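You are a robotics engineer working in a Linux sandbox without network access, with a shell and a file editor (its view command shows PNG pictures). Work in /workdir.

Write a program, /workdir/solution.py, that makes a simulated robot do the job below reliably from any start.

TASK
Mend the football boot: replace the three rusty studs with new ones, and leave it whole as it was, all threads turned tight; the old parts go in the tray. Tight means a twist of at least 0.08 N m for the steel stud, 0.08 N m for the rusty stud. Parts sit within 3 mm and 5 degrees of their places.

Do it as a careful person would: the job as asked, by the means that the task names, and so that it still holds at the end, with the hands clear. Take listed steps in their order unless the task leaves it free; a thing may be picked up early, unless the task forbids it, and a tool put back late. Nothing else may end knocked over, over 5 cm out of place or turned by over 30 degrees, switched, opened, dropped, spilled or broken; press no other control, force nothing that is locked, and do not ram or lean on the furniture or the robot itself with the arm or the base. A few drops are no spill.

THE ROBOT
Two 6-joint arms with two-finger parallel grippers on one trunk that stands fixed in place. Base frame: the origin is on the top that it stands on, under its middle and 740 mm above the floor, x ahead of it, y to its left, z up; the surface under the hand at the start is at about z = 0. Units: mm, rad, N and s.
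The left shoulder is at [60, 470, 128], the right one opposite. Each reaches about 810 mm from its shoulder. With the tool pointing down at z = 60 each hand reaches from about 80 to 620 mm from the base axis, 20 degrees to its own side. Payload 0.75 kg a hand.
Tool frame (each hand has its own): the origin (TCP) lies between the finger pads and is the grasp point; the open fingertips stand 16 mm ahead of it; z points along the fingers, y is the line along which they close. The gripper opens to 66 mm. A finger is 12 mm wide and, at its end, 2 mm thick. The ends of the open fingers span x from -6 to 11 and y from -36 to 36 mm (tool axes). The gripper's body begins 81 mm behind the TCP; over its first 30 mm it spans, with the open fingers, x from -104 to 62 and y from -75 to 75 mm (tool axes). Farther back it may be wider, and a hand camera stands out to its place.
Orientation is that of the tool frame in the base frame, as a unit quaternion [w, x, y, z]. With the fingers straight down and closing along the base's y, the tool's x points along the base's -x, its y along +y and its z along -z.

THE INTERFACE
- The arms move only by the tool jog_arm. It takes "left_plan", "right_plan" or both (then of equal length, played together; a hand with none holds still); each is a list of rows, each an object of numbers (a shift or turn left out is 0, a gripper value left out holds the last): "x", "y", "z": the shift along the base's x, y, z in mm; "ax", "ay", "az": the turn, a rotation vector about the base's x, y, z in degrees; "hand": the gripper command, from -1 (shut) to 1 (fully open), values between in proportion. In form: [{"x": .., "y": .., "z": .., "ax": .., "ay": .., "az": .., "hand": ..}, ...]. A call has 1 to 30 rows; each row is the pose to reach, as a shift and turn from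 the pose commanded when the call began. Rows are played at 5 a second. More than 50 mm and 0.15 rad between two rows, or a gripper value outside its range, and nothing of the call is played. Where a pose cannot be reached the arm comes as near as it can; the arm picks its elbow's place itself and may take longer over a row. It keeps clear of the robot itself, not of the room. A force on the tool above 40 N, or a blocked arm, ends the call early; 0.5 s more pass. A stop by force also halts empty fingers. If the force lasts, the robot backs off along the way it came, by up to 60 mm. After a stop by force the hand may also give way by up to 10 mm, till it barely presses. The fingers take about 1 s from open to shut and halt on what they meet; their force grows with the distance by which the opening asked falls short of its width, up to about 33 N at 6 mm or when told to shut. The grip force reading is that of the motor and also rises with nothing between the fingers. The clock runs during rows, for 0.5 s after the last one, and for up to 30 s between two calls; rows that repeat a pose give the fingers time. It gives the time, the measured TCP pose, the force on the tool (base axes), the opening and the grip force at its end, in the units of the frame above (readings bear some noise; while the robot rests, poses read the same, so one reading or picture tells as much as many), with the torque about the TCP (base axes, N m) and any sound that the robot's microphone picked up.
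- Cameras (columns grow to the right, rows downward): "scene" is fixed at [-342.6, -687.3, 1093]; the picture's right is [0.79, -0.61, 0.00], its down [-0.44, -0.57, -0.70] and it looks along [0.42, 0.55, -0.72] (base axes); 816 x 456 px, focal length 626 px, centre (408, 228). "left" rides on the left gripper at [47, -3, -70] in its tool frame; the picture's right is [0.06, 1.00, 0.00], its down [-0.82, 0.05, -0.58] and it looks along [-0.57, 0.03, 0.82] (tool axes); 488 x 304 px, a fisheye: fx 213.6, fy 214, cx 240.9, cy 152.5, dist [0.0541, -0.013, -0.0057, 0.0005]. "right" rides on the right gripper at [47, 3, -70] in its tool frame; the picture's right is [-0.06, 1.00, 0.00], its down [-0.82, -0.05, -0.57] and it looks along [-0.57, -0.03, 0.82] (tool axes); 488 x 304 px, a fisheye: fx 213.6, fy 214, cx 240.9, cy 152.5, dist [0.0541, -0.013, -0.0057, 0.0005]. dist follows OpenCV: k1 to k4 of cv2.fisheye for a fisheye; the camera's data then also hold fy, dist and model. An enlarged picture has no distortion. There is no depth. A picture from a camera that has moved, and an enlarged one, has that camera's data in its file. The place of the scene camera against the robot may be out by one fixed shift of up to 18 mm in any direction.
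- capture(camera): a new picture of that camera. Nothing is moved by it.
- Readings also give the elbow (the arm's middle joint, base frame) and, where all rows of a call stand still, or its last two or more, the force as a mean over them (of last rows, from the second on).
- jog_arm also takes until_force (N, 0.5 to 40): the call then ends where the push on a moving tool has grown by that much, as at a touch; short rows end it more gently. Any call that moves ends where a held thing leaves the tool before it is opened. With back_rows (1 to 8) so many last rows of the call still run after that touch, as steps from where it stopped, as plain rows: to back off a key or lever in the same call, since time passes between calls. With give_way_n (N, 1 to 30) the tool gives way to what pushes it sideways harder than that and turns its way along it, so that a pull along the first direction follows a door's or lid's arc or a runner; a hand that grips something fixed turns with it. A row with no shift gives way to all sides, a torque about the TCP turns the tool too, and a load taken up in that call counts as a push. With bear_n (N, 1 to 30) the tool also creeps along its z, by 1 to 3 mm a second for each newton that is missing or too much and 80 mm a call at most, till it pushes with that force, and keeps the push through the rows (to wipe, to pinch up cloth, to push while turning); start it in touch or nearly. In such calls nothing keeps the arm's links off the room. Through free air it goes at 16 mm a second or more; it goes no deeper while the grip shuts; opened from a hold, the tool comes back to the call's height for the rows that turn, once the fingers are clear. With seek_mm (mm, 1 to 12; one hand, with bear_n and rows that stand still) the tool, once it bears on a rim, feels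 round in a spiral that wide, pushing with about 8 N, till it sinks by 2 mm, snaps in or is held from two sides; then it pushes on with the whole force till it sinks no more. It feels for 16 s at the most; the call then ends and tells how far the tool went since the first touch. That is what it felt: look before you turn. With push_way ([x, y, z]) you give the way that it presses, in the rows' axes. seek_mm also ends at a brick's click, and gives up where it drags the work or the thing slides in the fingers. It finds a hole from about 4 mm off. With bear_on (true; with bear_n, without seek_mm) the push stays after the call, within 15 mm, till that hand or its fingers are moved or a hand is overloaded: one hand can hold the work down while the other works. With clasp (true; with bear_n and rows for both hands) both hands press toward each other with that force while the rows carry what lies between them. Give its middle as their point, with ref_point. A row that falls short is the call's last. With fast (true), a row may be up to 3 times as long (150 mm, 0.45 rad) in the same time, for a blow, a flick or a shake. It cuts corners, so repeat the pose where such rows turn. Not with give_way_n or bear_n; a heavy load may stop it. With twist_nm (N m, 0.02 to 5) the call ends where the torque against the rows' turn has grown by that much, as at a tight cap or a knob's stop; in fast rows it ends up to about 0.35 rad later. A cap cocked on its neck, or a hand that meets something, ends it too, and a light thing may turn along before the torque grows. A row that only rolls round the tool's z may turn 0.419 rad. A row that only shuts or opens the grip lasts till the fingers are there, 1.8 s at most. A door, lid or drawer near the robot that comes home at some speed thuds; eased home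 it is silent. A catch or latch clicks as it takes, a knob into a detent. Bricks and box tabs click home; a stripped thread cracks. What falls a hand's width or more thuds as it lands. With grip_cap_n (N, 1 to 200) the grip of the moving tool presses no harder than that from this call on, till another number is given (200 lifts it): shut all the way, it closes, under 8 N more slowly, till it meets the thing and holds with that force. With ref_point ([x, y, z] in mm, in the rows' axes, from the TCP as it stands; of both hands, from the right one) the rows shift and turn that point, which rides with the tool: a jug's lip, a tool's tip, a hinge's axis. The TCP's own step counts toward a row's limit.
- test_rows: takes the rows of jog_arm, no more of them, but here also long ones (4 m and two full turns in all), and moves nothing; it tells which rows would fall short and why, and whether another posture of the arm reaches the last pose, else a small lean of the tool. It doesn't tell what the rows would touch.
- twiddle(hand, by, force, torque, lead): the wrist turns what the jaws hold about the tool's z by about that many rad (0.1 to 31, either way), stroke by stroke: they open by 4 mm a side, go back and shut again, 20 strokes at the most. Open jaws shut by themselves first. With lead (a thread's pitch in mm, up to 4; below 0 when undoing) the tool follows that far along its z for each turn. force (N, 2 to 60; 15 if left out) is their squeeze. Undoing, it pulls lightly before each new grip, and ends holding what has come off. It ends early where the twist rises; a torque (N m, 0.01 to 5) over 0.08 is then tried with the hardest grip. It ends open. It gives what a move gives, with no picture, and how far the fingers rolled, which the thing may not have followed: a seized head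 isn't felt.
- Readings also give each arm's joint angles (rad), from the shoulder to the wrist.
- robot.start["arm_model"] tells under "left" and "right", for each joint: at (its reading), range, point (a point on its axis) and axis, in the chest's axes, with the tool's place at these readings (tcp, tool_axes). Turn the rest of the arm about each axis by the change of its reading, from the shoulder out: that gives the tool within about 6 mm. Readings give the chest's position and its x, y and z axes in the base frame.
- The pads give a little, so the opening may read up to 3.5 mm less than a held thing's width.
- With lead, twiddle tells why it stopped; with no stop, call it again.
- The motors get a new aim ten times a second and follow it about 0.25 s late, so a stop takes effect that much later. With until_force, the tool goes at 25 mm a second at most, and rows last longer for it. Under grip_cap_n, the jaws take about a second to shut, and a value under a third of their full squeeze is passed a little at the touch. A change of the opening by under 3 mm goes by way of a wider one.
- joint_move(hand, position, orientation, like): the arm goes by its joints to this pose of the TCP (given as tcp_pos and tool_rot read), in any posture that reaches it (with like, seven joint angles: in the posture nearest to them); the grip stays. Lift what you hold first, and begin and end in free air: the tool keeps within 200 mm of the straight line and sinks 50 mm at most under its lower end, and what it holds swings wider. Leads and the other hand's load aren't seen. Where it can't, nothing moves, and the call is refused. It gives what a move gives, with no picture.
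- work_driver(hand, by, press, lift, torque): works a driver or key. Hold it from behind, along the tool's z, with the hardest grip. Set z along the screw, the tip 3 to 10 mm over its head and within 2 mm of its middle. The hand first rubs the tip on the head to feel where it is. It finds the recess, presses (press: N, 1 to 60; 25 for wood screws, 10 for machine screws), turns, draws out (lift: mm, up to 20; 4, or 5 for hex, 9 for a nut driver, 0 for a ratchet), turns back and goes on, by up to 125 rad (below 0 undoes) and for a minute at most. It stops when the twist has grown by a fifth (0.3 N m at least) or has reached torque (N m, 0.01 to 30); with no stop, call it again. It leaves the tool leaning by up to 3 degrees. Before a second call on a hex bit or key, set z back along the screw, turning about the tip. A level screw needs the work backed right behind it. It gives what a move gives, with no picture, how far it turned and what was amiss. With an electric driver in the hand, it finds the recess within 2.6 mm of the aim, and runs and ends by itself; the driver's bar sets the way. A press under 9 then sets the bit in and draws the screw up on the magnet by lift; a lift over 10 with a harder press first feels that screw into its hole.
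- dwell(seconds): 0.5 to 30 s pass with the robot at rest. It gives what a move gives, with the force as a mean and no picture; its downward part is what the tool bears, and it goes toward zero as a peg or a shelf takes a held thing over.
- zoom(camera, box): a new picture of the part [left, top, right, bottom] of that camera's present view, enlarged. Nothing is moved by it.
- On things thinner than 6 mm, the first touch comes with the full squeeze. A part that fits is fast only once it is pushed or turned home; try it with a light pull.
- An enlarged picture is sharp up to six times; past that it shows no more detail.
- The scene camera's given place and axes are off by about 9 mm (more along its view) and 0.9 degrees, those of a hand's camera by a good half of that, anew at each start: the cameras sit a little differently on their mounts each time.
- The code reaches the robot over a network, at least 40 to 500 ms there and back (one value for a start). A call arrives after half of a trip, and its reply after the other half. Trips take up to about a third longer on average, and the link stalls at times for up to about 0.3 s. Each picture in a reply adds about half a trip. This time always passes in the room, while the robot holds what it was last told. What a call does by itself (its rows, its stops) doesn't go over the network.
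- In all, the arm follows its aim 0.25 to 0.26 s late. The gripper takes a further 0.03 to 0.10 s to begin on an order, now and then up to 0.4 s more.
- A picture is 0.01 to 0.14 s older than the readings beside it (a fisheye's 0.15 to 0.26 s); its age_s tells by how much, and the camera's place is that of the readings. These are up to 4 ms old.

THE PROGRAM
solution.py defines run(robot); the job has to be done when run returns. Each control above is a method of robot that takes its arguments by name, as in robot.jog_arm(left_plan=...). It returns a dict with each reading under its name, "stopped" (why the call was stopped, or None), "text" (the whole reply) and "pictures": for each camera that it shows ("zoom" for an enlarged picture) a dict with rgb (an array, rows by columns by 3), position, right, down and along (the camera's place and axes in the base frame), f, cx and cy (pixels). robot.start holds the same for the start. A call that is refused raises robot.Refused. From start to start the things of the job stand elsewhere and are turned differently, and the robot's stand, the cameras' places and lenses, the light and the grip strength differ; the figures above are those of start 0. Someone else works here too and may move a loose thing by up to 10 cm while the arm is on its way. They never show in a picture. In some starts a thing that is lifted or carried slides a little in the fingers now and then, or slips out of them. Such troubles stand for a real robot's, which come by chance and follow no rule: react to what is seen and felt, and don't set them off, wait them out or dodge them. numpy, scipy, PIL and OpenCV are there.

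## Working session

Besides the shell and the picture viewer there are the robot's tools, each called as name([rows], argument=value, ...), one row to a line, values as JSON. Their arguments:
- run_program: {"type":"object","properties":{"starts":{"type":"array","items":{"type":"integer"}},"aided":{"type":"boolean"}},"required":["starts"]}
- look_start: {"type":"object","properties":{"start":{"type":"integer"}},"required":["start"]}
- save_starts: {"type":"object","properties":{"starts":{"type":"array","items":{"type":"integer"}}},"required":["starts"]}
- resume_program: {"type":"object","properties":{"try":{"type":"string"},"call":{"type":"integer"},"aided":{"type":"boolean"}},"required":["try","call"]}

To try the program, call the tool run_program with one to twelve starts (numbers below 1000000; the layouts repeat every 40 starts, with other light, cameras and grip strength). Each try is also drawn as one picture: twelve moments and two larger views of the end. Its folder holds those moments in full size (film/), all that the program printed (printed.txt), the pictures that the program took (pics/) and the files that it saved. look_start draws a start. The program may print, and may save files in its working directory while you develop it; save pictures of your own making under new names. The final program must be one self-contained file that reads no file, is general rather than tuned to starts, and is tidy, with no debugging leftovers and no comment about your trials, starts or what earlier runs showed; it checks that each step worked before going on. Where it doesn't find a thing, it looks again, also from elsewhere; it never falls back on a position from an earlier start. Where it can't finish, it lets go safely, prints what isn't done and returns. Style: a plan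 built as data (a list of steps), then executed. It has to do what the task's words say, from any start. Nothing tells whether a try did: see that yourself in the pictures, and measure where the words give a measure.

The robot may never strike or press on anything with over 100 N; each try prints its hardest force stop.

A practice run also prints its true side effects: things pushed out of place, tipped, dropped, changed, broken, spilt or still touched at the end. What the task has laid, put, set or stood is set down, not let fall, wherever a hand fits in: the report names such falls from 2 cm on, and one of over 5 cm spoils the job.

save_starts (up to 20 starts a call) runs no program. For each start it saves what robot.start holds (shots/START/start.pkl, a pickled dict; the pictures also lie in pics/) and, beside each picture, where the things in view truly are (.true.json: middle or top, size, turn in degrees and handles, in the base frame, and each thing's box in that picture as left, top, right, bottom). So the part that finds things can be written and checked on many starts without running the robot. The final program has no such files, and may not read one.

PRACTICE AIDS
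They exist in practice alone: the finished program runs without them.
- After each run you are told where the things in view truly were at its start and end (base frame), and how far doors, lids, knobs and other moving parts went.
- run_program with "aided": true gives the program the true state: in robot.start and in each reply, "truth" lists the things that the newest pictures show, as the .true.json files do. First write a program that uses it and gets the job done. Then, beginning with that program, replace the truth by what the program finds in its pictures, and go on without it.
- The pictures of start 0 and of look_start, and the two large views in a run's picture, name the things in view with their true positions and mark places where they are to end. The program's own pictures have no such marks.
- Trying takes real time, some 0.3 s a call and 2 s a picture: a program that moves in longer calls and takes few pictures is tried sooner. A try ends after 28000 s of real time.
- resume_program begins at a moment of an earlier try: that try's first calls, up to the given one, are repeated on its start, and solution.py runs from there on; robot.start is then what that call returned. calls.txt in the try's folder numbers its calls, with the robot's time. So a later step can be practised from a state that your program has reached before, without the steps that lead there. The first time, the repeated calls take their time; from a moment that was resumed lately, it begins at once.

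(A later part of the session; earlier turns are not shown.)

View /workdir/m.png

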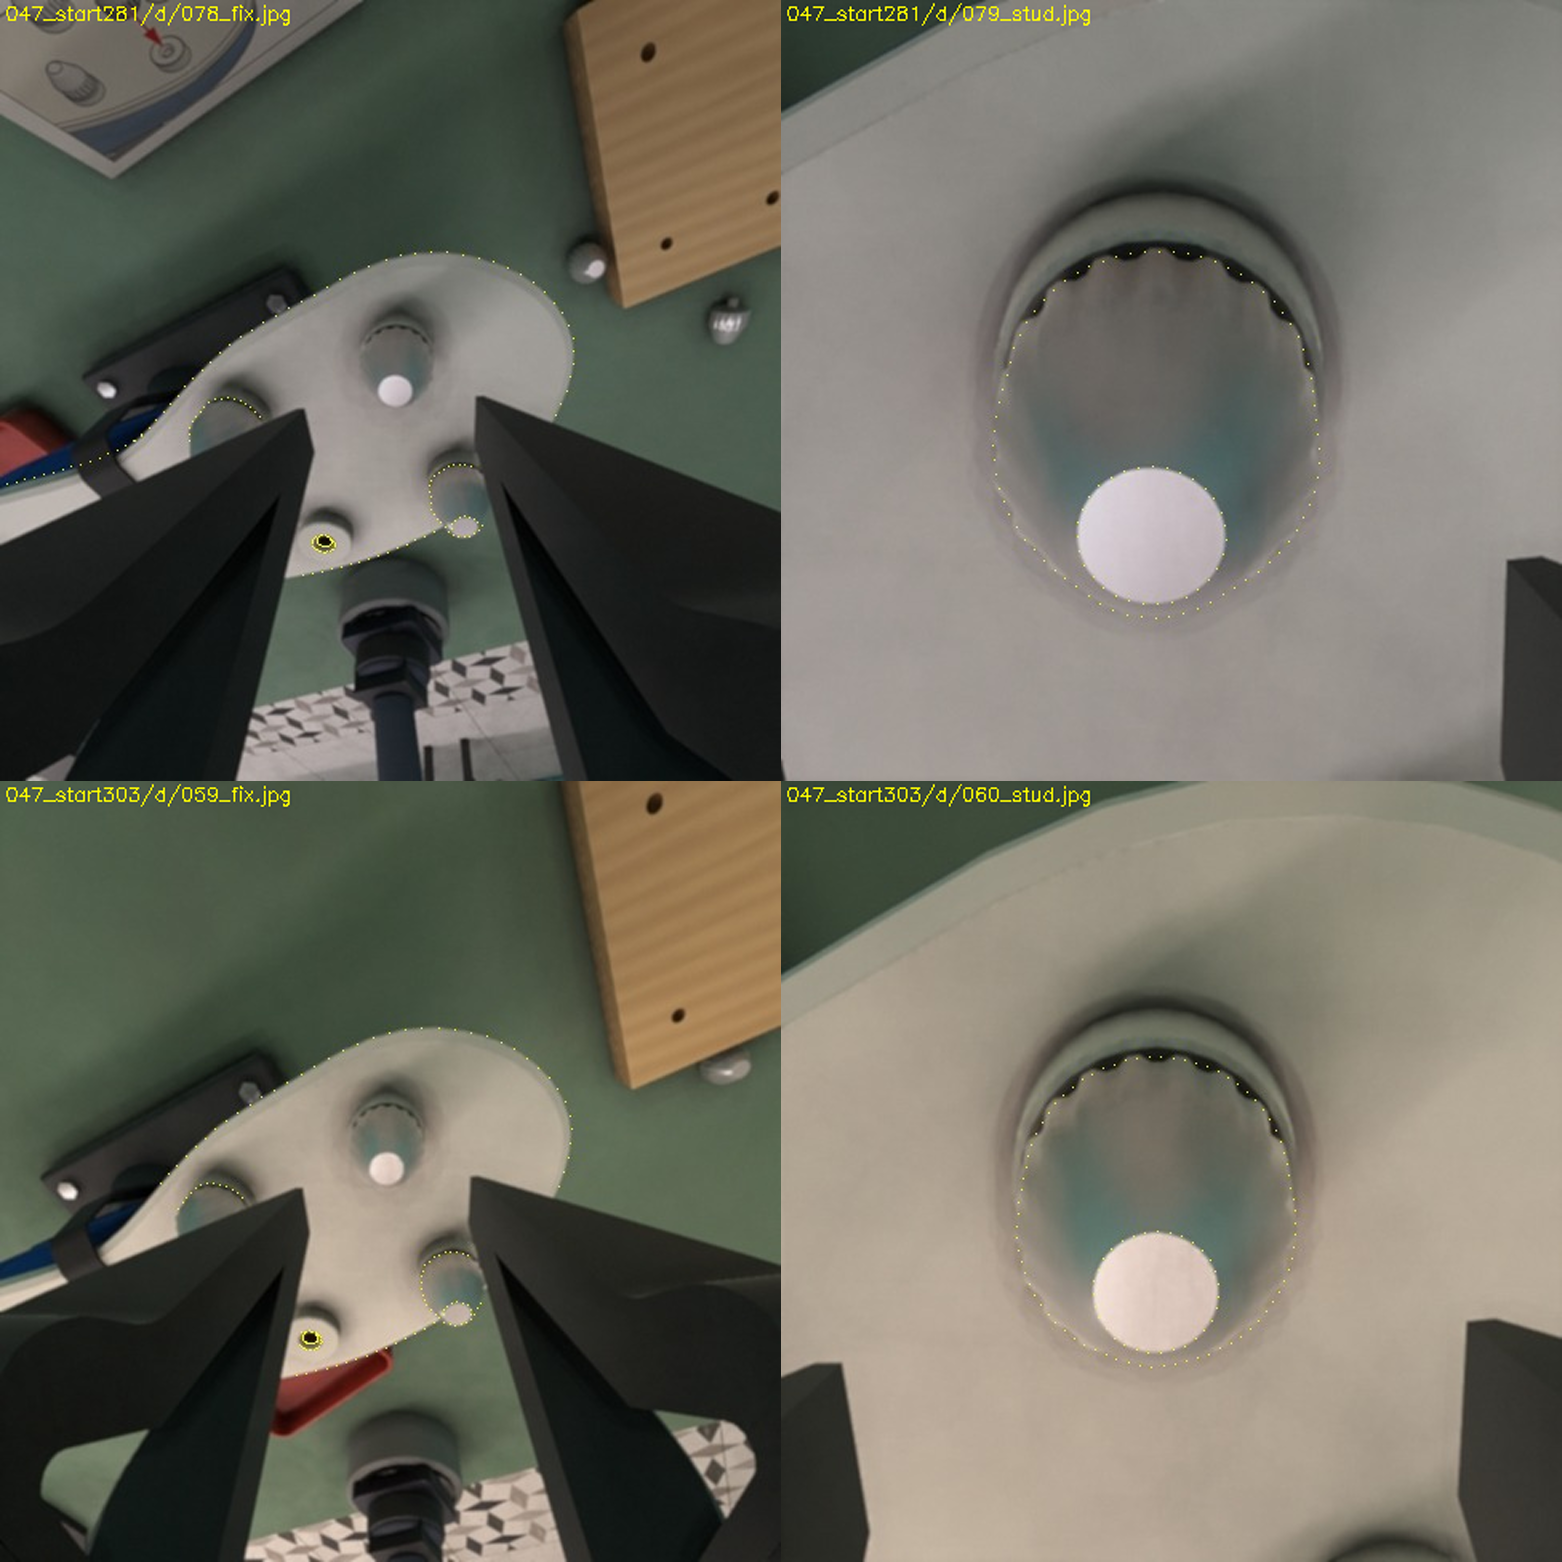

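```bash
cd /workdir && wc -l k_*.py && cat k_10_geometry.py
```

```text
   159 k_10_geometry.py
   304 k_20_vision.py
   224 k_30_arm.py
   370 k_40_room.py
   311 k_50_things.py
   272 k_60_look.py
   296 k_70_hands.py
   134 k_80_plan.py
   138 k_90_job.py
  2208 total
"""Mend the football boot: swap its rusty studs for new ones and put the old ones in the tray."""
import copy
import functools
import itertools

import cv2
import numpy as np
from scipy.cluster.vq import kmeans
from scipy.interpolate import CubicSpline
from scipy.optimize import least_squares
from scipy.sparse.csgraph import shortest_path
from scipy.spatial.transform import Rotation

# ---------------------------------------------------------------------------------------------
# Geometry. Lengths are in mm. A pose is a 4 x 4 matrix.
# ---------------------------------------------------------------------------------------------

UP = np.array([0.0, 0.0, 1.0])
POINTING_DOWN = np.diag([-1.0, 1.0, -1.0])


def unit(v):
    v = np.asarray(v, float)
    return v / np.maximum(np.linalg.norm(v, axis=-1, keepdims=True), 1e-12)


def norm(v):
    return np.linalg.norm(v, axis=-1)


def turn(degrees):
    """The rotation matrix of a rotation vector in degrees."""
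    return Rotation.from_rotvec(np.radians(degrees)).as_matrix()


def turn_of(matrix):
    return np.degrees(Rotation.from_matrix(matrix).as_rotvec())


def angle(a, b):
    return np.degrees(np.arccos(np.clip(np.sum(unit(a) * unit(b), axis=-1), -1, 1)))


def axes_along(way):
    """Axes whose z points this way and whose y is level."""
    z = unit(way)
    y = unit(np.cross(UP, z) + [0, 1e-9, 0])
    return np.stack([np.cross(y, z), y, z], axis=-1)


def tilting(a, b):
    """The least rotation that turns the direction a to b."""
    return turn(unit(np.cross(a, b)) * angle(a, b))


def on_table(x, y, yaw):
    return pose(turn([0, 0, yaw]), [x, y, 0])


def yaw_of(frame):
    return np.degrees(np.arctan2(frame[1, 0], frame[0, 0]))


def pose(rotation=np.eye(3), place=(0, 0, 0)):
    rotation, place = np.asarray(rotation, float), np.asarray(place, float)
    result = np.zeros(np.broadcast_shapes(rotation.shape[:-2], place.shape[:-1]) + (4, 4))
    result[..., :3, :3], result[..., :3, 3], result[..., 3, 3] = rotation, place, 1
    return result


def small_pose(x):
    """A pose from a shift and a rotation vector in degrees."""
    return pose(turn(x[3:6]), x[:3])


def pose_gap(a, b):
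    """The shift and the turn (degrees) that take pose a to pose b."""
    return np.concatenate([b[..., :3, 3] - a[..., :3, 3],
                           turn_of(b[..., :3, :3] @ np.swapaxes(a[..., :3, :3], -1, -2))], axis=-1)


def moved_by(frame, gap):
    return pose(turn(gap[..., 3:]) @ frame[:3, :3], frame[:3, 3] + gap[..., :3])


def shifted(frame, shift):
    result = frame.copy()
    result[..., :3, 3] += shift
    return result


def apply(frame, points):
    return np.asarray(points, float) @ np.swapaxes(frame[..., :3, :3], -1, -2) + (
        frame[:3, 3] if frame.ndim == 2 else frame[..., None, :3, 3])


inv = np.linalg.inv


def about(axis, radians):
    """Rotation matrices about the x, y or z axis (0, 1, 2)."""
    c, s = np.cos(radians), np.sin(radians)
    i, j = (axis + 1) % 3, (axis + 2) % 3
    result = np.zeros(np.shape(radians) + (3, 3))
    result[..., axis, axis], result[..., i, i], result[..., j, j] = 1, c, c
    result[..., j, i], result[..., i, j] = s, -s
    return result


class Kinematics:
    """A six-joint arm with a spherical wrist, measured off robot.start["arm_model"]."""

    JOINTS = [0, 1, 3, 4, 5, 6]
    TOOL = np.array([[0.0, 0, 1], [0, 1, 0], [-1, 0, 0]])

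    def __init__(self, model, chest):
        point = np.array(model["point"])
        self.limits = np.array(model["range"])[self.JOINTS]
        self.sign = np.sign(model["axis"][0][2])
        self.shoulder = point[1] + chest
        upper = point[3] - point[1]
        self.upper, self.fore = norm(upper), norm(point[5] - point[3])
        self.hand = norm(np.array(model["tcp"]) - point[5])
        outward = about(2, self.sign * model["at"][0])[:, 0]
        self.lean = np.arctan2(upper @ outward, upper[2]) - model["at"][1]

    def links(self, q):
        """The elbow's and wrist's places, the forearm's axes and the tool's pose."""
        q = np.moveaxis(np.asarray(q, float), -1, 0)
        base = about(2, self.sign * q[0])
        elbow = self.shoulder + self.upper * (base @ about(1, q[1] + self.lean))[..., 2]
        fore = base @ about(1, q[1] + q[2] - np.pi / 2) @ about(0, self.sign * q[3])
        wrist = elbow + self.fore * fore[..., 0]
        tool = fore @ about(1, q[4]) @ about(0, self.sign * q[5]) @ self.TOOL
        return elbow, wrist, fore, pose(tool, wrist + self.hand * tool[..., 2])

    def forward(self, q):
        return self.links(q)[3]

    def inverse(self, tool):
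        """Joint angles with the elbow up and the wrist bent down; nan where out of reach."""
        reach = tool[..., :3, 3] - self.hand * tool[..., :3, 2] - self.shoulder
        heading, distance = np.arctan2(reach[..., 1], reach[..., 0]), norm(reach)
        with np.errstate(invalid="ignore"):
            inner = np.arccos((distance ** 2 + self.upper ** 2 - self.fore ** 2) / (2 * distance * self.upper))
            bend = np.arccos((distance ** 2 - self.upper ** 2 - self.fore ** 2) / (2 * self.fore * self.upper))
        q1 = np.arccos(reach[..., 2] / distance) - inner - self.lean
        q2 = bend + self.lean
        fore = about(2, heading) @ about(1, q1 + q2 - np.pi / 2)
        m = np.swapaxes(fore, -1, -2) @ tool[..., :3, :3] @ self.TOOL.T
        return np.stack([self.sign * heading, q1, q2, self.sign * np.arctan2(m[..., 1, 0], -m[..., 2, 0]),
                         np.arccos(np.clip(m[..., 0, 0], -1, 1)),
                         self.sign * np.arctan2(m[..., 0, 1], m[..., 0, 2])], axis=-1)

    def slack(self, q):
        """How far (rad) the joints are from their ends, from a straight elbow and a straight wrist."""
        low, high = self.limits.T.copy()
        low[2], low[4] = self.lean + 0.15, 0.25
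        return np.nan_to_num(np.minimum(q - low, high - q).min(axis=-1), nan=-1.0)
```

```bash
cd /workdir && cat k_30_arm.py k_40_room.py
```

```text
# ---------------------------------------------------------------------------------------------
# One arm: its readings, what they are off by, its camera and its moves.
# ---------------------------------------------------------------------------------------------

class Trouble(Exception):
    """A step did not work out."""


class NoWay(Trouble):
    """There is no free way to where an arm was to go."""


class Arm:
    # What the readings may be off by: six joints (degrees), the hand on the wrist and the arm's foot (mm, degrees).
    ERROR_SPREAD = np.array([1.0, 0.7, 0.7, 3.0, 3.0, 3.0, 0.4, 0.4, 0.5, 0.3, 0.3, 0.3, 2.0, 2.0, 3.0])

    def __init__(self, robot, name):
        self.robot, self.name = robot, name
        start = robot.start
        self.chain = Kinematics(start["arm_model"][name], np.array(start["chest position"]))
        self.error = np.zeros(len(self.ERROR_SPREAD))
        self.fixes, self.at_rest = [], True
        self.headroom = 0.0     # how much higher it grips a socket's stud, after its fingers have met a boss
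        self.stud = self.hold = self.table_tint = self.aim = self.stopped = None
        self.parked = self.chain.inverse(pose(POINTING_DOWN, [290, self.chain.shoulder[1], 320]))
        self.note(start)
        self.lens = Shot(start["pictures"][name])
        self.mount = inv(self.read) @ self.lens.camera
        self.given_mount, self.mount_fit = self.mount.copy(), 0.0

    def note(self, reply):
        w, x, y, z = reply[self.name + "_tool_rot"]
        self.read = pose(Rotation.from_quat([x, y, z, w]).as_matrix(), reply[self.name + "_tcp_pos"])
        self.joints = np.array(reply[self.name + "_joint angles"])[Kinematics.JOINTS]
        self.opening = reply[self.name + "_width"]
        DBG('note', self, reply)
        self.moment = np.array(reply[self.name + "_moment"])
        return reply

    def links(self, joints, error=None):
        """Where the elbow, the wrist and the tool truly are when the joints are read so."""
        error = self.error if error is None else error
        elbow, wrist, _, tool = self.chain.links(joints + np.radians(error[:6]))
        return elbow + error[12:], wrist + error[12:], shifted(tool @ small_pose(error[6:12]), error[12:])

    def truly(self, read, error=None):
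        """Where the tool truly is when its pose is read so."""
        return self.links(self.chain.inverse(read), error)[2]

    def joints_for(self, tool):
        """How the joints read when the tool truly is there."""
        joints = self.chain.inverse(shifted(tool, -self.error[12:]) @ inv(small_pose(self.error[6:12])))
        return joints - np.radians(self.error[:6])

    def as_read(self, tool):
        return self.chain.forward(self.joints_for(tool))

    @property
    def tool(self):
        return self.truly(self.read)

    @property
    def holds_stud(self):
        return STUD_WIDTHS[0] < self.opening < STUD_WIDTHS[1]

    def misfit(self, error, boot):
        """How badly these errors of the readings explain where the camera was seen to be against the boot."""
        read, seen, covariance = (np.array(column) for column in zip(*self.fixes))
        age = np.where(np.arange(len(read)) == len(read) - 1, 0.3, 1.0)
        covariance = covariance + np.diag([0.7] * 3 + [0.3] * 3) ** 2 * age[:, None, None] ** 2
        gap = pose_gap(self.truly(read, error) @ self.mount, boot @ seen)
        return np.r_[np.linalg.solve(np.linalg.cholesky(covariance), gap[..., None]).ravel(), error / self.ERROR_SPREAD]

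    # -- looking

    def picture(self, box, hide_load=True):
        """An enlarged picture. It is older than the readings, so the arm first rests a little."""
        if not self.at_rest:
            self.note(self.robot.dwell(seconds=0.5))
            self.at_rest = True
        reply = self.robot.zoom(camera=self.name, box=[float(b) for b in box])
        shot = Shot(reply["pictures"]["zoom"], self.joints, self.opening)
        shot.read = self.read
        shot.camera = self.tool @ self.mount
        for corners in finger_corners(self.opening):
            shot.hide(apply(inv(self.mount), corners))
        if hide_load and self.hold is not None:
            shot.hide_things([apply(self.tool @ self.hold, part) for part in (STUD_HEAD, STUD_SHANK)])
        return shot

    def look_at(self, points, border=8, hide_load=True):
        """An enlarged picture that just holds these points, as far as the camera's view does."""
        at = self.lens.pixels(apply(inv(self.tool @ self.mount), np.reshape(points, (-1, 3))))
        low, high = at.min(axis=0) - border, at.max(axis=0) + border
        size = self.lens.size
        half = np.minimum(np.maximum((high - low) / 2, 40), [150, size[1] / 2])
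        middle = np.clip((low + high) / 2, half, size - half)
        return self.picture(np.r_[middle - half, middle + half], hide_load)

    def calibrate_camera(self):
        """Finds how the camera sits on the hand, from the open fingers in its picture; the best fit so far counts."""
        shot = self.picture([130, 50, 354, 250])
        shot.hidden[:] = 0
        mount, share = fit_fingers(shot, self.given_mount)
        DBG('mount', self, '%.2f' % share, pose_gap(self.given_mount, mount))
        if share > self.mount_fit:
            self.mount, self.mount_fit = mount, share

    # -- moving

    def lead(self, joints, way):
        """How far the joints' commands must lead to hold them against gravity and to move them this way."""
        elbow, wrist, _, tool = self.chain.links(joints)
        outward = about(2, self.chain.sign * joints[0])[:, 0]
        upper, fore, hand = np.diff([self.chain.shoulder, elbow, wrist, tool[:3, 3]], axis=0) @ outward / 100
        sag = [0, 5.0 * upper + 3.6 * fore + 0.5 * hand, 2.4 * fore + 2.2 * hand, 0, 1 + 1.2 * hand, 0]
        friction = [2, max(3, 2.9 * upper + 3.3 * fore), 1 + 2.6 * abs(fore), 3, 4.5, 2]
        return (np.multiply(friction, way) - sag) / 1000

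    def take_aim(self):
        """Commands the present pose outright: the arm stops pressing, and its commanded pose is known from here on."""
        self.aim = self.chain.forward(self.joints + self.lead(self.joints, 0))
        x, y, z, w = Rotation.from_matrix(self.aim[:3, :3]).as_quat()
        try:
            self.note(self.robot.joint_move(hand=self.name, position=self.aim[:3, 3].tolist(),
                                            orientation=[w, x, y, z]))
        except self.robot.Refused:
            self.aim = self.read

    def play(self, gaps, opening=None, **options):
        """Plays rows, each a shift and a turn from the pose commanded so far. Tells if all were played."""
        rows = [dict(zip(("x", "y", "z", "ax", "ay", "az"), map(float, gap))) for gap in gaps]
        for row in rows if opening is not None else ():
            row["hand"] = float(np.clip(2 * opening / FULL_OPENING - 1, -1, 1))
        self.stopped = self.note(self.robot.jog_arm(**{self.name + "_plan": rows}, **options))["stopped"]
        self.aim, self.at_rest = moved_by(self.aim, gaps[-1]), False
        lag = pose_gap(self.chain.forward(self.joints + self.lead(self.joints, 0)), self.aim)
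        if self.stopped is None and (norm(lag[:3]) > 22 or norm(lag[3:]) > 12):
            self.stopped = "it fell short"
        DBG('lag', self, lag)
        if self.stopped is not None:
            self.take_aim()
        if self.stud is not None and opening is None and not self.holds_stud:
            raise Trouble("the stud has slipped out of the fingers")
        return self.stopped is None

    def command(self, aims, step=40.0, **options):
        """Commands these poses one after the other, in rows no longer than `step`."""
        rows = []
        for start, end in zip([self.aim] + list(aims), aims):
            gap = pose_gap(start, end)
            count = int(max(1, np.ceil(norm(gap[:3]) / step), np.ceil(norm(gap[3:]) / 8)))
            rows += [moved_by(start, gap * k / count) for k in range(1, count + 1)]
        return all(self.play([pose_gap(self.aim, row) for row in rows[first:first + 20]], **options)
                   for first in range(0, len(rows), 20))

    def rows_between(self, first, last):
        tools = self.chain.forward(np.linspace(first, last, 9))
        gaps = pose_gap(tools[:-1], tools[1:])
        return int(8 * max(norm(gaps[:, :3]).max() / 36, norm(gaps[:, 3:]).max() / 7.4)) + 1

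    def follow(self, path, **options):
        """Takes the joints through these angles."""
        if np.isnan(path).any():
            raise Trouble(f"the {self.name} arm does not reach that far")
        ways = np.clip(np.diff([self.joints] + list(path), axis=0) / 0.0015, -1, 1)
        return self.command([self.chain.forward(q + self.lead(q, way)) for q, way in zip(path, ways)], **options)

    def slide(self, tool, step=20.0, **options):
        """Goes straight to a pose."""
        start = self.tool
        gap = pose_gap(start, tool)
        count = int(max(1, np.ceil(norm(gap[:3]) / step), np.ceil(norm(gap[3:]) / 6)))
        return self.follow(self.joints_for(moved_by(start, np.linspace(0, gap, count + 1)[1:])), **options)

    def grip(self, opening, **options):
        return self.play(np.zeros((1, 6)), opening, **options)

    def roll(self, radians, step=0.4, **options):
        """Turns the last joint alone."""
        count = int(np.ceil(abs(radians) / step))
        whole = np.r_[0, 0, 0, self.aim[:3, 2] * np.degrees(radians)]
        return self.play([whole * k / count for k in range(1, count + 1)], **options)

    def settle(self, tool, within=1.0, rounds=8, point=(0, 0, TIP)):
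        """Brings a point of the tool to its place in this pose, with as few of the heavy joints as will do."""
        goal = self.as_read(tool) @ pose(place=point)
        weight = np.array([1, 1, 1, 0.6, 0.6, 0.6])

        def miss(joints):
            return pose_gap(self.chain.forward(joints) @ pose(place=point), goal) * weight

        push = np.zeros(6)
        for _ in range(rounds):
            joints = self.chain.inverse(self.read)
            gap = miss(joints)
            if norm(gap) < within:
                return True
            slope = np.array([(gap - miss(joints + 1e-4 * e)) / 1e-4 for e in np.eye(6)]).T
            for free in ([3, 4, 5], [2, 3, 4, 5], [0, 2, 3, 4, 5], [0, 1, 2, 3, 4, 5]):
                change = np.zeros(6)
                change[free] = np.linalg.lstsq(slope[:, free], gap, rcond=None)[0]
                if norm(gap - slope @ change) < 0.6 * within:
                    break
            way = np.clip(change / 0.0015, -1, 1)
            push *= np.sign(push) == np.sign(change)
            if not self.command([self.chain.forward(joints + change + push + self.lead(joints, way))]):
                return False
            stuck = (self.chain.inverse(self.read) - joints) * way < 0.3 * np.abs(change)
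            push = np.clip(push + stuck * 0.0025 * way, -0.008, 0.008)
        return norm(miss(self.chain.inverse(self.read))) < within

    def ease_in(self, tool):
        """Takes the open fingers to a pose among things; they stop at what they touch."""
        def miss():
            return norm(apply(self.tool, TIP * UP) - apply(tool, TIP * UP))

        if any(self.slide(tool, 5, until_force=12) for _ in range(3)) or miss() < 6:
            self.settle(tool)
        DBG('at', self, 'eased in', tool)
        if miss() > 3:
            raise Trouble("the fingers do not get to the stud")


# ---------------------------------------------------------------------------------------------
# What stands on the table, and ways for an arm to move clear of it.
# ---------------------------------------------------------------------------------------------

TRAY_HALF, TRAY_FLOOR = np.array([65.0, 50.0, 14.0]), 4.0
BLOCK_HALF = np.array([65.0, 75.0, 10.5])
PLATE, PLATE_HALF = pose(place=[0, 44, 0]), np.array([55.0, 81.0, 13.0])     # the foot of the boot's stand
BOOT_UNDERSIDE = ((-144, -100, -60, 10, 130), (118, 104, 90, 62, 58))        # its height at these y
LEAFLET_WIDTH, LEAFLET_LENGTH, LEAFLET_LEAN = 420.0, 305.0, 30.0
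TALLEST = 275.0

# What the robot keeps its hands out of: the radius and height about an arm's foot and about the trunk, and its mast.
ARM_FOOT, TRUNK = (114.0, 82.0), ((58.0, 58.0), (42.0, 135.0))
MAST = (pose(turn([0, -19.3, 0]), [33, 0, 0]), (0, 0, 900), 28)

# Balls (x, y, z, radius) that cover the hand, in the tool's frame: wrist, both cameras and the fingers' rail.
BODY_BALLS = np.array(
    [[0, 0, -110, 30], [0, 0, -142, 36], [0, 0, -170, 38], [52, 0, -78, 13], [34, 0, -82, 8], [-38, 0, -118, 15]]
    + [[x, y, z, 18] for x, z in ((-88, -109), (-72, -116), (-55, -120)) for y in (-10, 10)]
    + [[x, y, z, 7.5] for x in (-17, 17) for z in (-74, -88) for y in np.linspace(-69, 69, 11)], float)


def finger_balls(opening):
    """Small balls along the edges of the two fingers."""
    sizes = ((-69, -48, -32, TIP), (-22, -24, -18, FINGER_TIP[0]), (22, 29, 20, FINGER_TIP[1]), (26, 27, 24, 1.4))
    balls = []
    for z in (16, 13, 10, 6, 2, -3, -9, -16, -24, -32, -40, -48, -58):
        low, high, thick = (np.interp(z, sizes[0], size) for size in sizes[1:])
        balls += [[x, side * (opening / 2 + y), z, 0.03 * (TIP - z)] for side in (-1, 1)
                  for x, y in ((low, thick), ((low + high) / 2, thick), (high, thick), (0.6 * low, 0), (high, 0))]
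    return np.array(balls)


def sole_distances(reach=260):
    """A map, one cell a millimetre, of the distance to the sole's rim; below zero inside."""
    inside = np.zeros((2 * reach + 1, 2 * reach + 1), np.uint8)
    cv2.fillPoly(inside, [np.round(SOLE_UPPER[:, 1::-1] + reach).astype(np.int32)], 1)
    return cv2.distanceTransform(1 - inside, cv2.DIST_L2, 5) - cv2.distanceTransform(inside, cv2.DIST_L2, 5)


class Stud:
    """A stud's frame has its origin at the end of the shank and its z toward the tip of the head."""

    def __init__(self, frame, rusty, socket=None):
        self.frame, self.rusty, self.socket = frame, rusty, socket
        self.threaded = self.tight = socket is not None
        self.in_tray = False

    @property
    def middle(self):
        return apply(self.frame, [0, 0, STUD_MIDDLE])

    @property
    def on_sole(self):
        return self.socket is None and self.middle[2] > SOLE_TOP

    @property
    def done(self):
        return self.in_tray if self.rusty else self.tight


class Room:
    """Things are boxes with rounded edges: (frame, half sizes, radius of the rounding)."""

    SOLE = sole_distances()

    def __init__(self, shoulders):
        self.boot = self.tray = self.block = self.leaflet = None
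        self.surveyed = False
        self.studs = []
        self.shunned = []     # (arm, pose of its tool) where a grip has failed
        self.robot, self.cylinders = [MAST], [(np.zeros(3), size) for size in TRUNK]
        for foot in np.multiply(shoulders, [1, 1, 0]):
            self.cylinders.append((foot, ARM_FOOT))
            self.robot += [(pose(place=foot), (0, 0, 110), 72), (pose(place=foot - [130, 0, 0]), (75, 60, 75), 0)]
< truncated lines 302-323 >
...e, half, height in self.platforms() if lies_over(place, frame, half)), 0.0)

    def beside_sole(self, local):
        """How far points in the boot's frame lie outside the sole's rim, as seen from above."""
        cell = np.clip(np.round(local[..., :2] + len(self.SOLE) // 2), 0, len(self.SOLE) - 1).astype(int)
        return self.SOLE[cell[..., 0], cell[..., 1]]

    def in_front_of(self, place):
        """Convex bodies that cover what of the boot may hide this place from above."""
        bodies = [apply(stud.frame, STUD_HEAD) for stud in self.studs if stud.socket is not None]
        return bodies + [apply(self.boot, np.vstack([SOLE_UPPER, SOLE_LOWER]))] * int(place[2] < SOLE_TOP)

    def in_tray(self, place):
        return self.tray is not None and lies_over(place, self.tray, TRAY_HALF)

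    def solids(self, without=None):
        solids = list(self.robot)
        if not self.surveyed:
            return solids + [(pose(), (900, 900, TALLEST), 0)]
        solids += [(self.boot @ PLATE, PLATE_HALF, 0), (self.boot @ pose(place=[0, 75, 0]), (0, 0, 80), 30)]
        solids += [(self.boot @ pose(place=[*socket, SOCKET_TOP - 4]), (5, 5, 0), 4) for socket in SOCKETS]
        solids += [(stud.frame @ pose(place=STUD_MIDDLE * UP), (0, 0, 4), STUD_RADIUS)
                   for stud in self.studs if stud is not without]
        if self.block is not None:
            solids.append((shifted(self.block, BLOCK_HALF * UP), BLOCK_HALF, 0))
        if self.leaflet is not None:
            panel = self.leaflet @ pose(turn([0, LEAFLET_LEAN, 0])) @ pose(place=[40, 0, LEAFLET_LENGTH / 2])
            solids += [(panel, (40, LEAFLET_WIDTH / 2, LEAFLET_LENGTH / 2), 2),
                       (self.leaflet @ pose(place=[130, 0, 0]), (70, LEAFLET_WIDTH / 2, 100), 2)]
        if self.tray is not None:
            for axis, side in ((0, -1), (0, 1), (1, -1), (1, 1)):
                across = np.eye(3)[axis]
                wall = pose(place=TRAY_HALF * UP + side * across * (TRAY_HALF - 4))
                solids.append((self.tray @ wall, np.where(across, 4, TRAY_HALF), 0))
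        return solids

    def distance(self, points, without=None):
        """How far points are from the nearest thing above the table."""
        flat = np.reshape(points, (-1, 3))
        nearest = np.full(len(flat), 99.0)
        for frame, half, radius in self.solids(without):
            near = np.flatnonzero(norm(flat - frame[:3, 3]) < norm(half) + radius + 70)
            beyond = np.abs((flat[near] - frame[:3, 3]) @ frame[:3, :3]) - half
            nearest[near] = np.minimum(nearest[near], outside(beyond) - radius)
        for foot, size in self.cylinders:
            nearest = np.minimum(nearest, outside(np.c_[norm(flat[:, :2] - foot[:2]), flat[:, 2]] - size))
        if self.surveyed:
            local = apply(inv(self.boot), flat)
            above, below = local[:, 2] - SOLE_TOP - 1, np.interp(local[:, 1], *BOOT_UNDERSIDE) - local[:, 2]
            nearest = np.minimum(nearest, outside(np.c_[self.beside_sole(local), np.maximum(above, below)]))
        return nearest.reshape(np.shape(points)[:-1])

    def clearance(self, arm, joints, opening, without=None, load=None):
        """The arm's least distance to anything, for each row of joint angles; -99 where it cannot go."""
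        result = np.full(len(joints), -99.0)
        able = arm.chain.slack(joints) > 0.03
        elbow, wrist, tool = arm.links(joints[able])
        balls = np.vstack([BODY_BALLS, finger_balls(opening)])
        if load is not None:
            balls = np.vstack([balls, np.r_[apply(load, [0, 0, 12]), 11]])
        hand = apply(tool, balls[:, :3])
        forearm = wrist[:, None] + (elbow - wrist)[:, None] * np.linspace(0, 0.8, 6)[:, None]
        points, radii = np.concatenate([hand, forearm], axis=1), np.r_[balls[:, 3], 48, 48, 42, 32, 32, 32]
        over_table = points[..., 2] - radii     # the table's height is known better than anything else
        gaps = np.minimum(self.distance(points, without) - radii, np.minimum(over_table + 4, 2.5 * over_table - 2))
        upper = (elbow - arm.chain.shoulder)[:, None]
        from_shoulder = hand[:, :len(BODY_BALLS)] - arm.chain.shoulder
        part = np.clip(np.sum(from_shoulder * upper, axis=2, keepdims=True) / arm.chain.upper ** 2, 0, 1)
        own = norm(from_shoulder - part * upper) - BODY_BALLS[:, 3] - 30
        result[able] = np.minimum(gaps.min(axis=1), own.min(axis=1))
        return result

    def in_sight(self, eyes, target, without=None, width=8.0):
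        """Whether nothing stands between each of these places and the target."""
        part = np.linspace(0.06, 0.95, 24)[:, None]
        return np.all(self.distance(target + (eyes[:, None] - target) * part, without) > width * (1 - part.T), axis=1)

    def way(self, arm, goal):
        """Joint angles that lead from where the arm is to `goal`, clear of everything; None if there are none."""
        def gaps(joints):
            return self.clearance(arm, joints, arm.opening, load=arm.hold)

        def free(a, b):
            path = np.linspace(a, b, int(np.max(np.abs(b - a) * [45, 45, 35, 20, 20, 8])) + 2)
            path = path[np.all(norm(path[:, None] - ends) > 0.04, axis=1)]
            needed = np.min(at_ends - 1.5 + 25 * norm(path[:, None, :5] - ends[:, :5]), axis=1)
            return np.all(gaps(path) > np.minimum(needed, 18))

        ends = np.array([arm.joints, goal])
        at_ends = np.maximum(gaps(ends), 0)
        chance = np.random.default_rng(0)
        nodes, blocked = ends, set()
        for spread in (0, 0.12, 0.25, 0.5):
            if spread:
                more = ends[0] + np.clip(chance.uniform(-0.5, 1.5, (150, 1)), 0, 1) * (ends[1] - ends[0])
                more += spread * (chance.normal(size=(150, 6)) * [0.6, 0.6, 1, 1, 1, 0.5] - [0, 1, 0.5, 0, 0, 0])
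                nodes = np.vstack([nodes, more[gaps(more) > 22][:40]])
            length = norm((nodes[:, None] - nodes) * [1, 1, 0.8, 0.4, 0.4, 0.1]) + 0.05
            for _ in range(150):
                for a, b in blocked:
                    length[a, b] = length[b, a] = 0
                before = shortest_path(length, indices=1, return_predecessors=True)[1]
                if before[0] < 0:
                    break
                stops = [0]
                while stops[-1] != 1:
                    stops.append(before[stops[-1]])
                bad = {(a, b) for a, b in zip(stops, stops[1:]) if not free(nodes[a], nodes[b])}
                if not bad:
                    return nodes[stops]
                blocked |= bad
        return None


def lies_over(place, frame, half):
    return np.all(np.abs(apply(inv(frame), place)[:2]) < half[:2])


def outside(beyond):
    """The distance to a box, from how far a point lies beyond each pair of its faces."""
    return norm(np.maximum(beyond, 0)) + np.minimum(beyond.max(axis=-1), 0)


# ---------------------------------------------------------------------------------------------
# Ways to hold a stud. A hold is the stud's pose in the tool's frame.
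# ---------------------------------------------------------------------------------------------

HELD_OPENING, OPENING, PINCH_OPENING = 18.0, 32.0, 35.0
BACK_OFF, HOVER, DRAG_HEIGHT = 40.0, 30.0, 3.0
STROKE = 5.6              # rad of the last joint
TURNING_HEIGHT = 10.3     # of the fingertips on a stud that is home; they so stay clear of the socket's boss
SLANTS = np.array([0, 10, 20, 30, 38, 45, 52, 60, 68, 78, 90, 102, 114, 135, 155, 175])
SLANTS = np.r_[SLANTS, -SLANTS[1:]]


def hold_at(slant):
    """The hold in which the fingers lie at this angle (degrees) to the stud's axis."""
    pinch = [1.2 + 1.8 * min(1, abs(slant) / 45), 0, TIP - 5.5]
    return pose(place=pinch) @ pose(turn([0, slant, 0]) @ POINTING_DOWN) @ pose(place=[0, 0, -STUD_BAND])


HOLDS = np.array([hold_at(slant) for slant in SLANTS])
AROUND = pose(about(2, np.radians(np.arange(0, 360, 10))))
ATTITUDES = np.array([turn([0, 0, heading]) @ turn([0, lean, 0]) @ POINTING_DOWN
                      for lean in (-45, -30, -15, 0, 15, 30, 45, 58) for heading in range(0, 360, 15)])
TRAY_PLACES = np.array([[x, y, TRAY_FLOOR] for x in (-34, -17, 0, 17, 34) for y in (-18, 0, 18)])


def backed_off(tool, distance=BACK_OFF):
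    return tool @ pose(place=[0, 0, -distance])


def cost_of(room, arm, tools, without=None, opening=OPENING, lift=HOVER, least_gap=1.0):
    """How awkward it is to grip or let go at these poses of the tool; inf where it cannot be done.

    The open hand must have room there and on its way back, and the shut one on its way up.
    """
    flat = tools.reshape(-1, 4, 4)
    joints = arm.joints_for(flat)
    gap = room.clearance(arm, joints, opening, without)
    for moved, width in ((backed_off(flat, 15), opening), (backed_off(flat), opening),
                         (shifted(flat, 0.4 * lift * UP), HELD_OPENING), (shifted(flat, lift * UP), HELD_OPENING)):
        some = gap > max(least_gap, -8)
        there = arm.joints_for(moved[some])
        steady = np.abs(there - joints[some]).max(axis=1) < 0.6
        gap[some] = np.minimum(gap[some], np.where(steady, room.clearance(arm, there, width, without), -99))
    cramped = np.interp(gap, (-99, 1, 3.5, 7, 15), (800, 14, 2.7, 1.5, 0.75))
    low_view = np.maximum(angle(flat[:, :3, :3] @ (arm.mount[:3, 3] - [0, 0, TIP]), UP) - 40, 0) / 20
    cost = cramped + 0.1 / np.clip(arm.chain.slack(joints), 0.03, 0.3) + low_view ** 2 + angle(-flat[:, :3, 2], UP) / 60
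    for failed in (tool for other, tool in room.shunned if other is arm):
        off = pose_gap(failed, flat)
        cost += 8 * np.exp(-(norm(off[:, :3]) / 25) ** 2 - (norm(off[:, 3:]) / 25) ** 2)
    return np.where(gap > least_gap, cost, np.inf).reshape(tools.shape[:-2])


def reaches(room, arm, frame, holds, without=None):
    """For each hold and each turn about the axis of a stud at `frame`: the tool's pose, and what it costs."""
    tools = frame @ AROUND @ inv(holds)[:, None]
    return tools, cost_of(room, arm, tools, without)


def layings(room, arm, hold, places, most_tilt=180.0):
    """For each place and each attitude of the tool: its pose when the stud it holds rests there, and what it costs."""
    stud = pose(ATTITUDES) @ hold
    lowest = apply(stud, STUD_BODY)[..., 2].min(axis=1)
    tools = pose(ATTITUDES, places[:, None] - np.c_[apply(stud, [STUD_MIDDLE * UP])[:, 0, :2], lowest])
    room_there = room.distance(places + STUD_MIDDLE * UP)[:, None]
    cost = cost_of(room, arm, tools) + 20 * (angle(stud[:, :3, 2], UP) > most_tilt)
    return tools, cost + np.where(room_there > 12, 60 / np.clip(room_there, 12, 40), np.inf)


def cheap_rows(cost, count, strides, seed):
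    """Rows of numbers from -1 to 1 that cost little: the best of `count` random ones, each then bettered by trial."""
    chance = np.random.default_rng(seed)
    x = chance.uniform(-1, 1, (count, len(strides)))
    x = x[np.argsort(cost(x))[:12]]
    for scale in (0.15, 0.1, 0.07, 0.05, 0.03, 0.02, 0.01):
        trials = np.clip(x[:, None] + scale * chance.normal(size=(len(x), 30, len(strides))) * strides, -1, 1)
        trials[:, 0] = x
        x = trials[np.arange(len(x)), cost(np.vstack(trials)).reshape(len(x), -1).argmin(axis=1)]
    return x


def best_pinch(room, arm, stud):
    """What it costs to pinch a resting stud anyhow, from whatever side has room, and the tool's pose for it."""
    def tools_of(x):
        heading, lean, cant = np.radians(x[:, :3] * [180, 60, 20]).T
        axes = about(2, heading) @ about(1, lean) @ about(0, cant) @ POINTING_DOWN
        on_stud, on_fingers = np.outer(14 + 5 * x[:, 3], UP), np.outer(x[:, 4], [2, 0, 0]) + [3, 0, TIP - 4.5]
        return pose(axes, apply(stud.frame, on_stud)) @ pose(place=-on_fingers)

    def cost(x, least_gap=-99):
        tools = tools_of(x)
        width = 2 * np.abs(apply(inv(tools) @ stud.frame, STUD_BODY)[..., 1]).max(axis=1)
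        return (cost_of(room, arm, tools, stud, PINCH_OPENING, DRAG_HEIGHT, least_gap) + np.abs(x[:, 3] + 0.7)
                + np.where(width < PINCH_OPENING - 7, 2 * np.abs(tools[:, :3, 1] @ stud.frame[:3, 2]), np.inf))

    x = cheap_rows(cost, 3000, [0.5, 1, 2, 5, 5], len(room.shunned))
    costs = cost(x, 0.0)
    return costs.min(), tools_of(x)[costs.argmin()]


def drags(room, arm, stud, tool):
    """Shifts and turns that drag a stud pinched at this pose along its surface, and what they cost; the best first."""
    hold, raised = inv(tool) @ stud.frame, shifted(tool, DRAG_HEIGHT * UP)
    bottom = apply(stud.frame, STUD_BODY)[:, 2].min()

    def moves_of(x):
        heading, length = np.pi * x[:, 0], 75 + 55 * x[:, 1]
        return np.c_[length * np.cos(heading), length * np.sin(heading), np.zeros((len(x), 3)), 90 * x[:, 2] ** 3]

    def cost(x, least_gap=-99):
        moves = moves_of(x)
        gap = np.min([room.clearance(arm, arm.joints_for(moved_by(raised, part * moves)), HELD_OPENING, stud, hold)
                      for part in np.linspace(0.1, 0.9, 7)], axis=0)
        places = stud.middle + moves[:, :3]
        total = cost_of(room, arm, moved_by(tool, moves), stud, PINCH_OPENING, DRAG_HEIGHT, least_gap)
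        hemmed_in = 1 - np.mean([np.minimum(room.distance(places + height * UP, stud) / ample, 1)
                                 for height, ample in ((0, 40), (100, 90))], axis=0)
        total += np.interp(gap, (-99, 0, 2, 8), (400, 6, 2, 0.5)) + 6 * hemmed_in
        total += norm(moves[:, :2]) / 100 * (0.15 - hemmed_in)     # far along a narrow place, but not far into the open
        level = np.abs([room.level(place) - bottom for place in places]) < 7
        return np.where(level & (gap > least_gap), total, np.inf)

    x = cheap_rows(cost, 600, [0.5, 3, 0.3], len(room.shunned))
    costs = cost(x, 0.0)
    order = np.argsort(costs)[:np.isfinite(costs).sum()]
    return moves_of(x)[order], costs[order]


def cheapest(tools, cost):
    if not np.isfinite(cost).any():
        raise Trouble("there is no room for the hand")
    return tools[np.unravel_index(cost.argmin(), cost.shape)]


def turning_pose(arm, stud, last_joint):
    """The tool upright about a stud that is screwed home at this frame, with the arm's last joint so."""
    tool = pose(POINTING_DOWN, stud[:3, 3] + (TURNING_HEIGHT + TIP) * UP)
    roll = arm.chain.sign * (np.asarray(last_joint) - arm.joints_for(tool)[5])
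    return tool @ pose(about(2, np.nan_to_num(roll))) @ pose(place=[-0.6, 0, 0])


def lined_up(tool, hold, frame):
    """The tool's pose, turned as little as may be from `tool`, that puts the stud it holds so on the frame's z axis."""
    axes = tilting((tool @ hold)[:3, 2], frame[:3, 2]) @ tool[:3, :3]
    return pose(axes, frame[:3, 3] - axes @ hold[:3, 3])


def holds_squarely(hold):
    """Whether the fingers are on the stud's knurl, and not just on its cone."""
    return apply(inv(hold), [3, 0, TIP - 2])[2] < STUD_RIMS[2, 1] - 1
```

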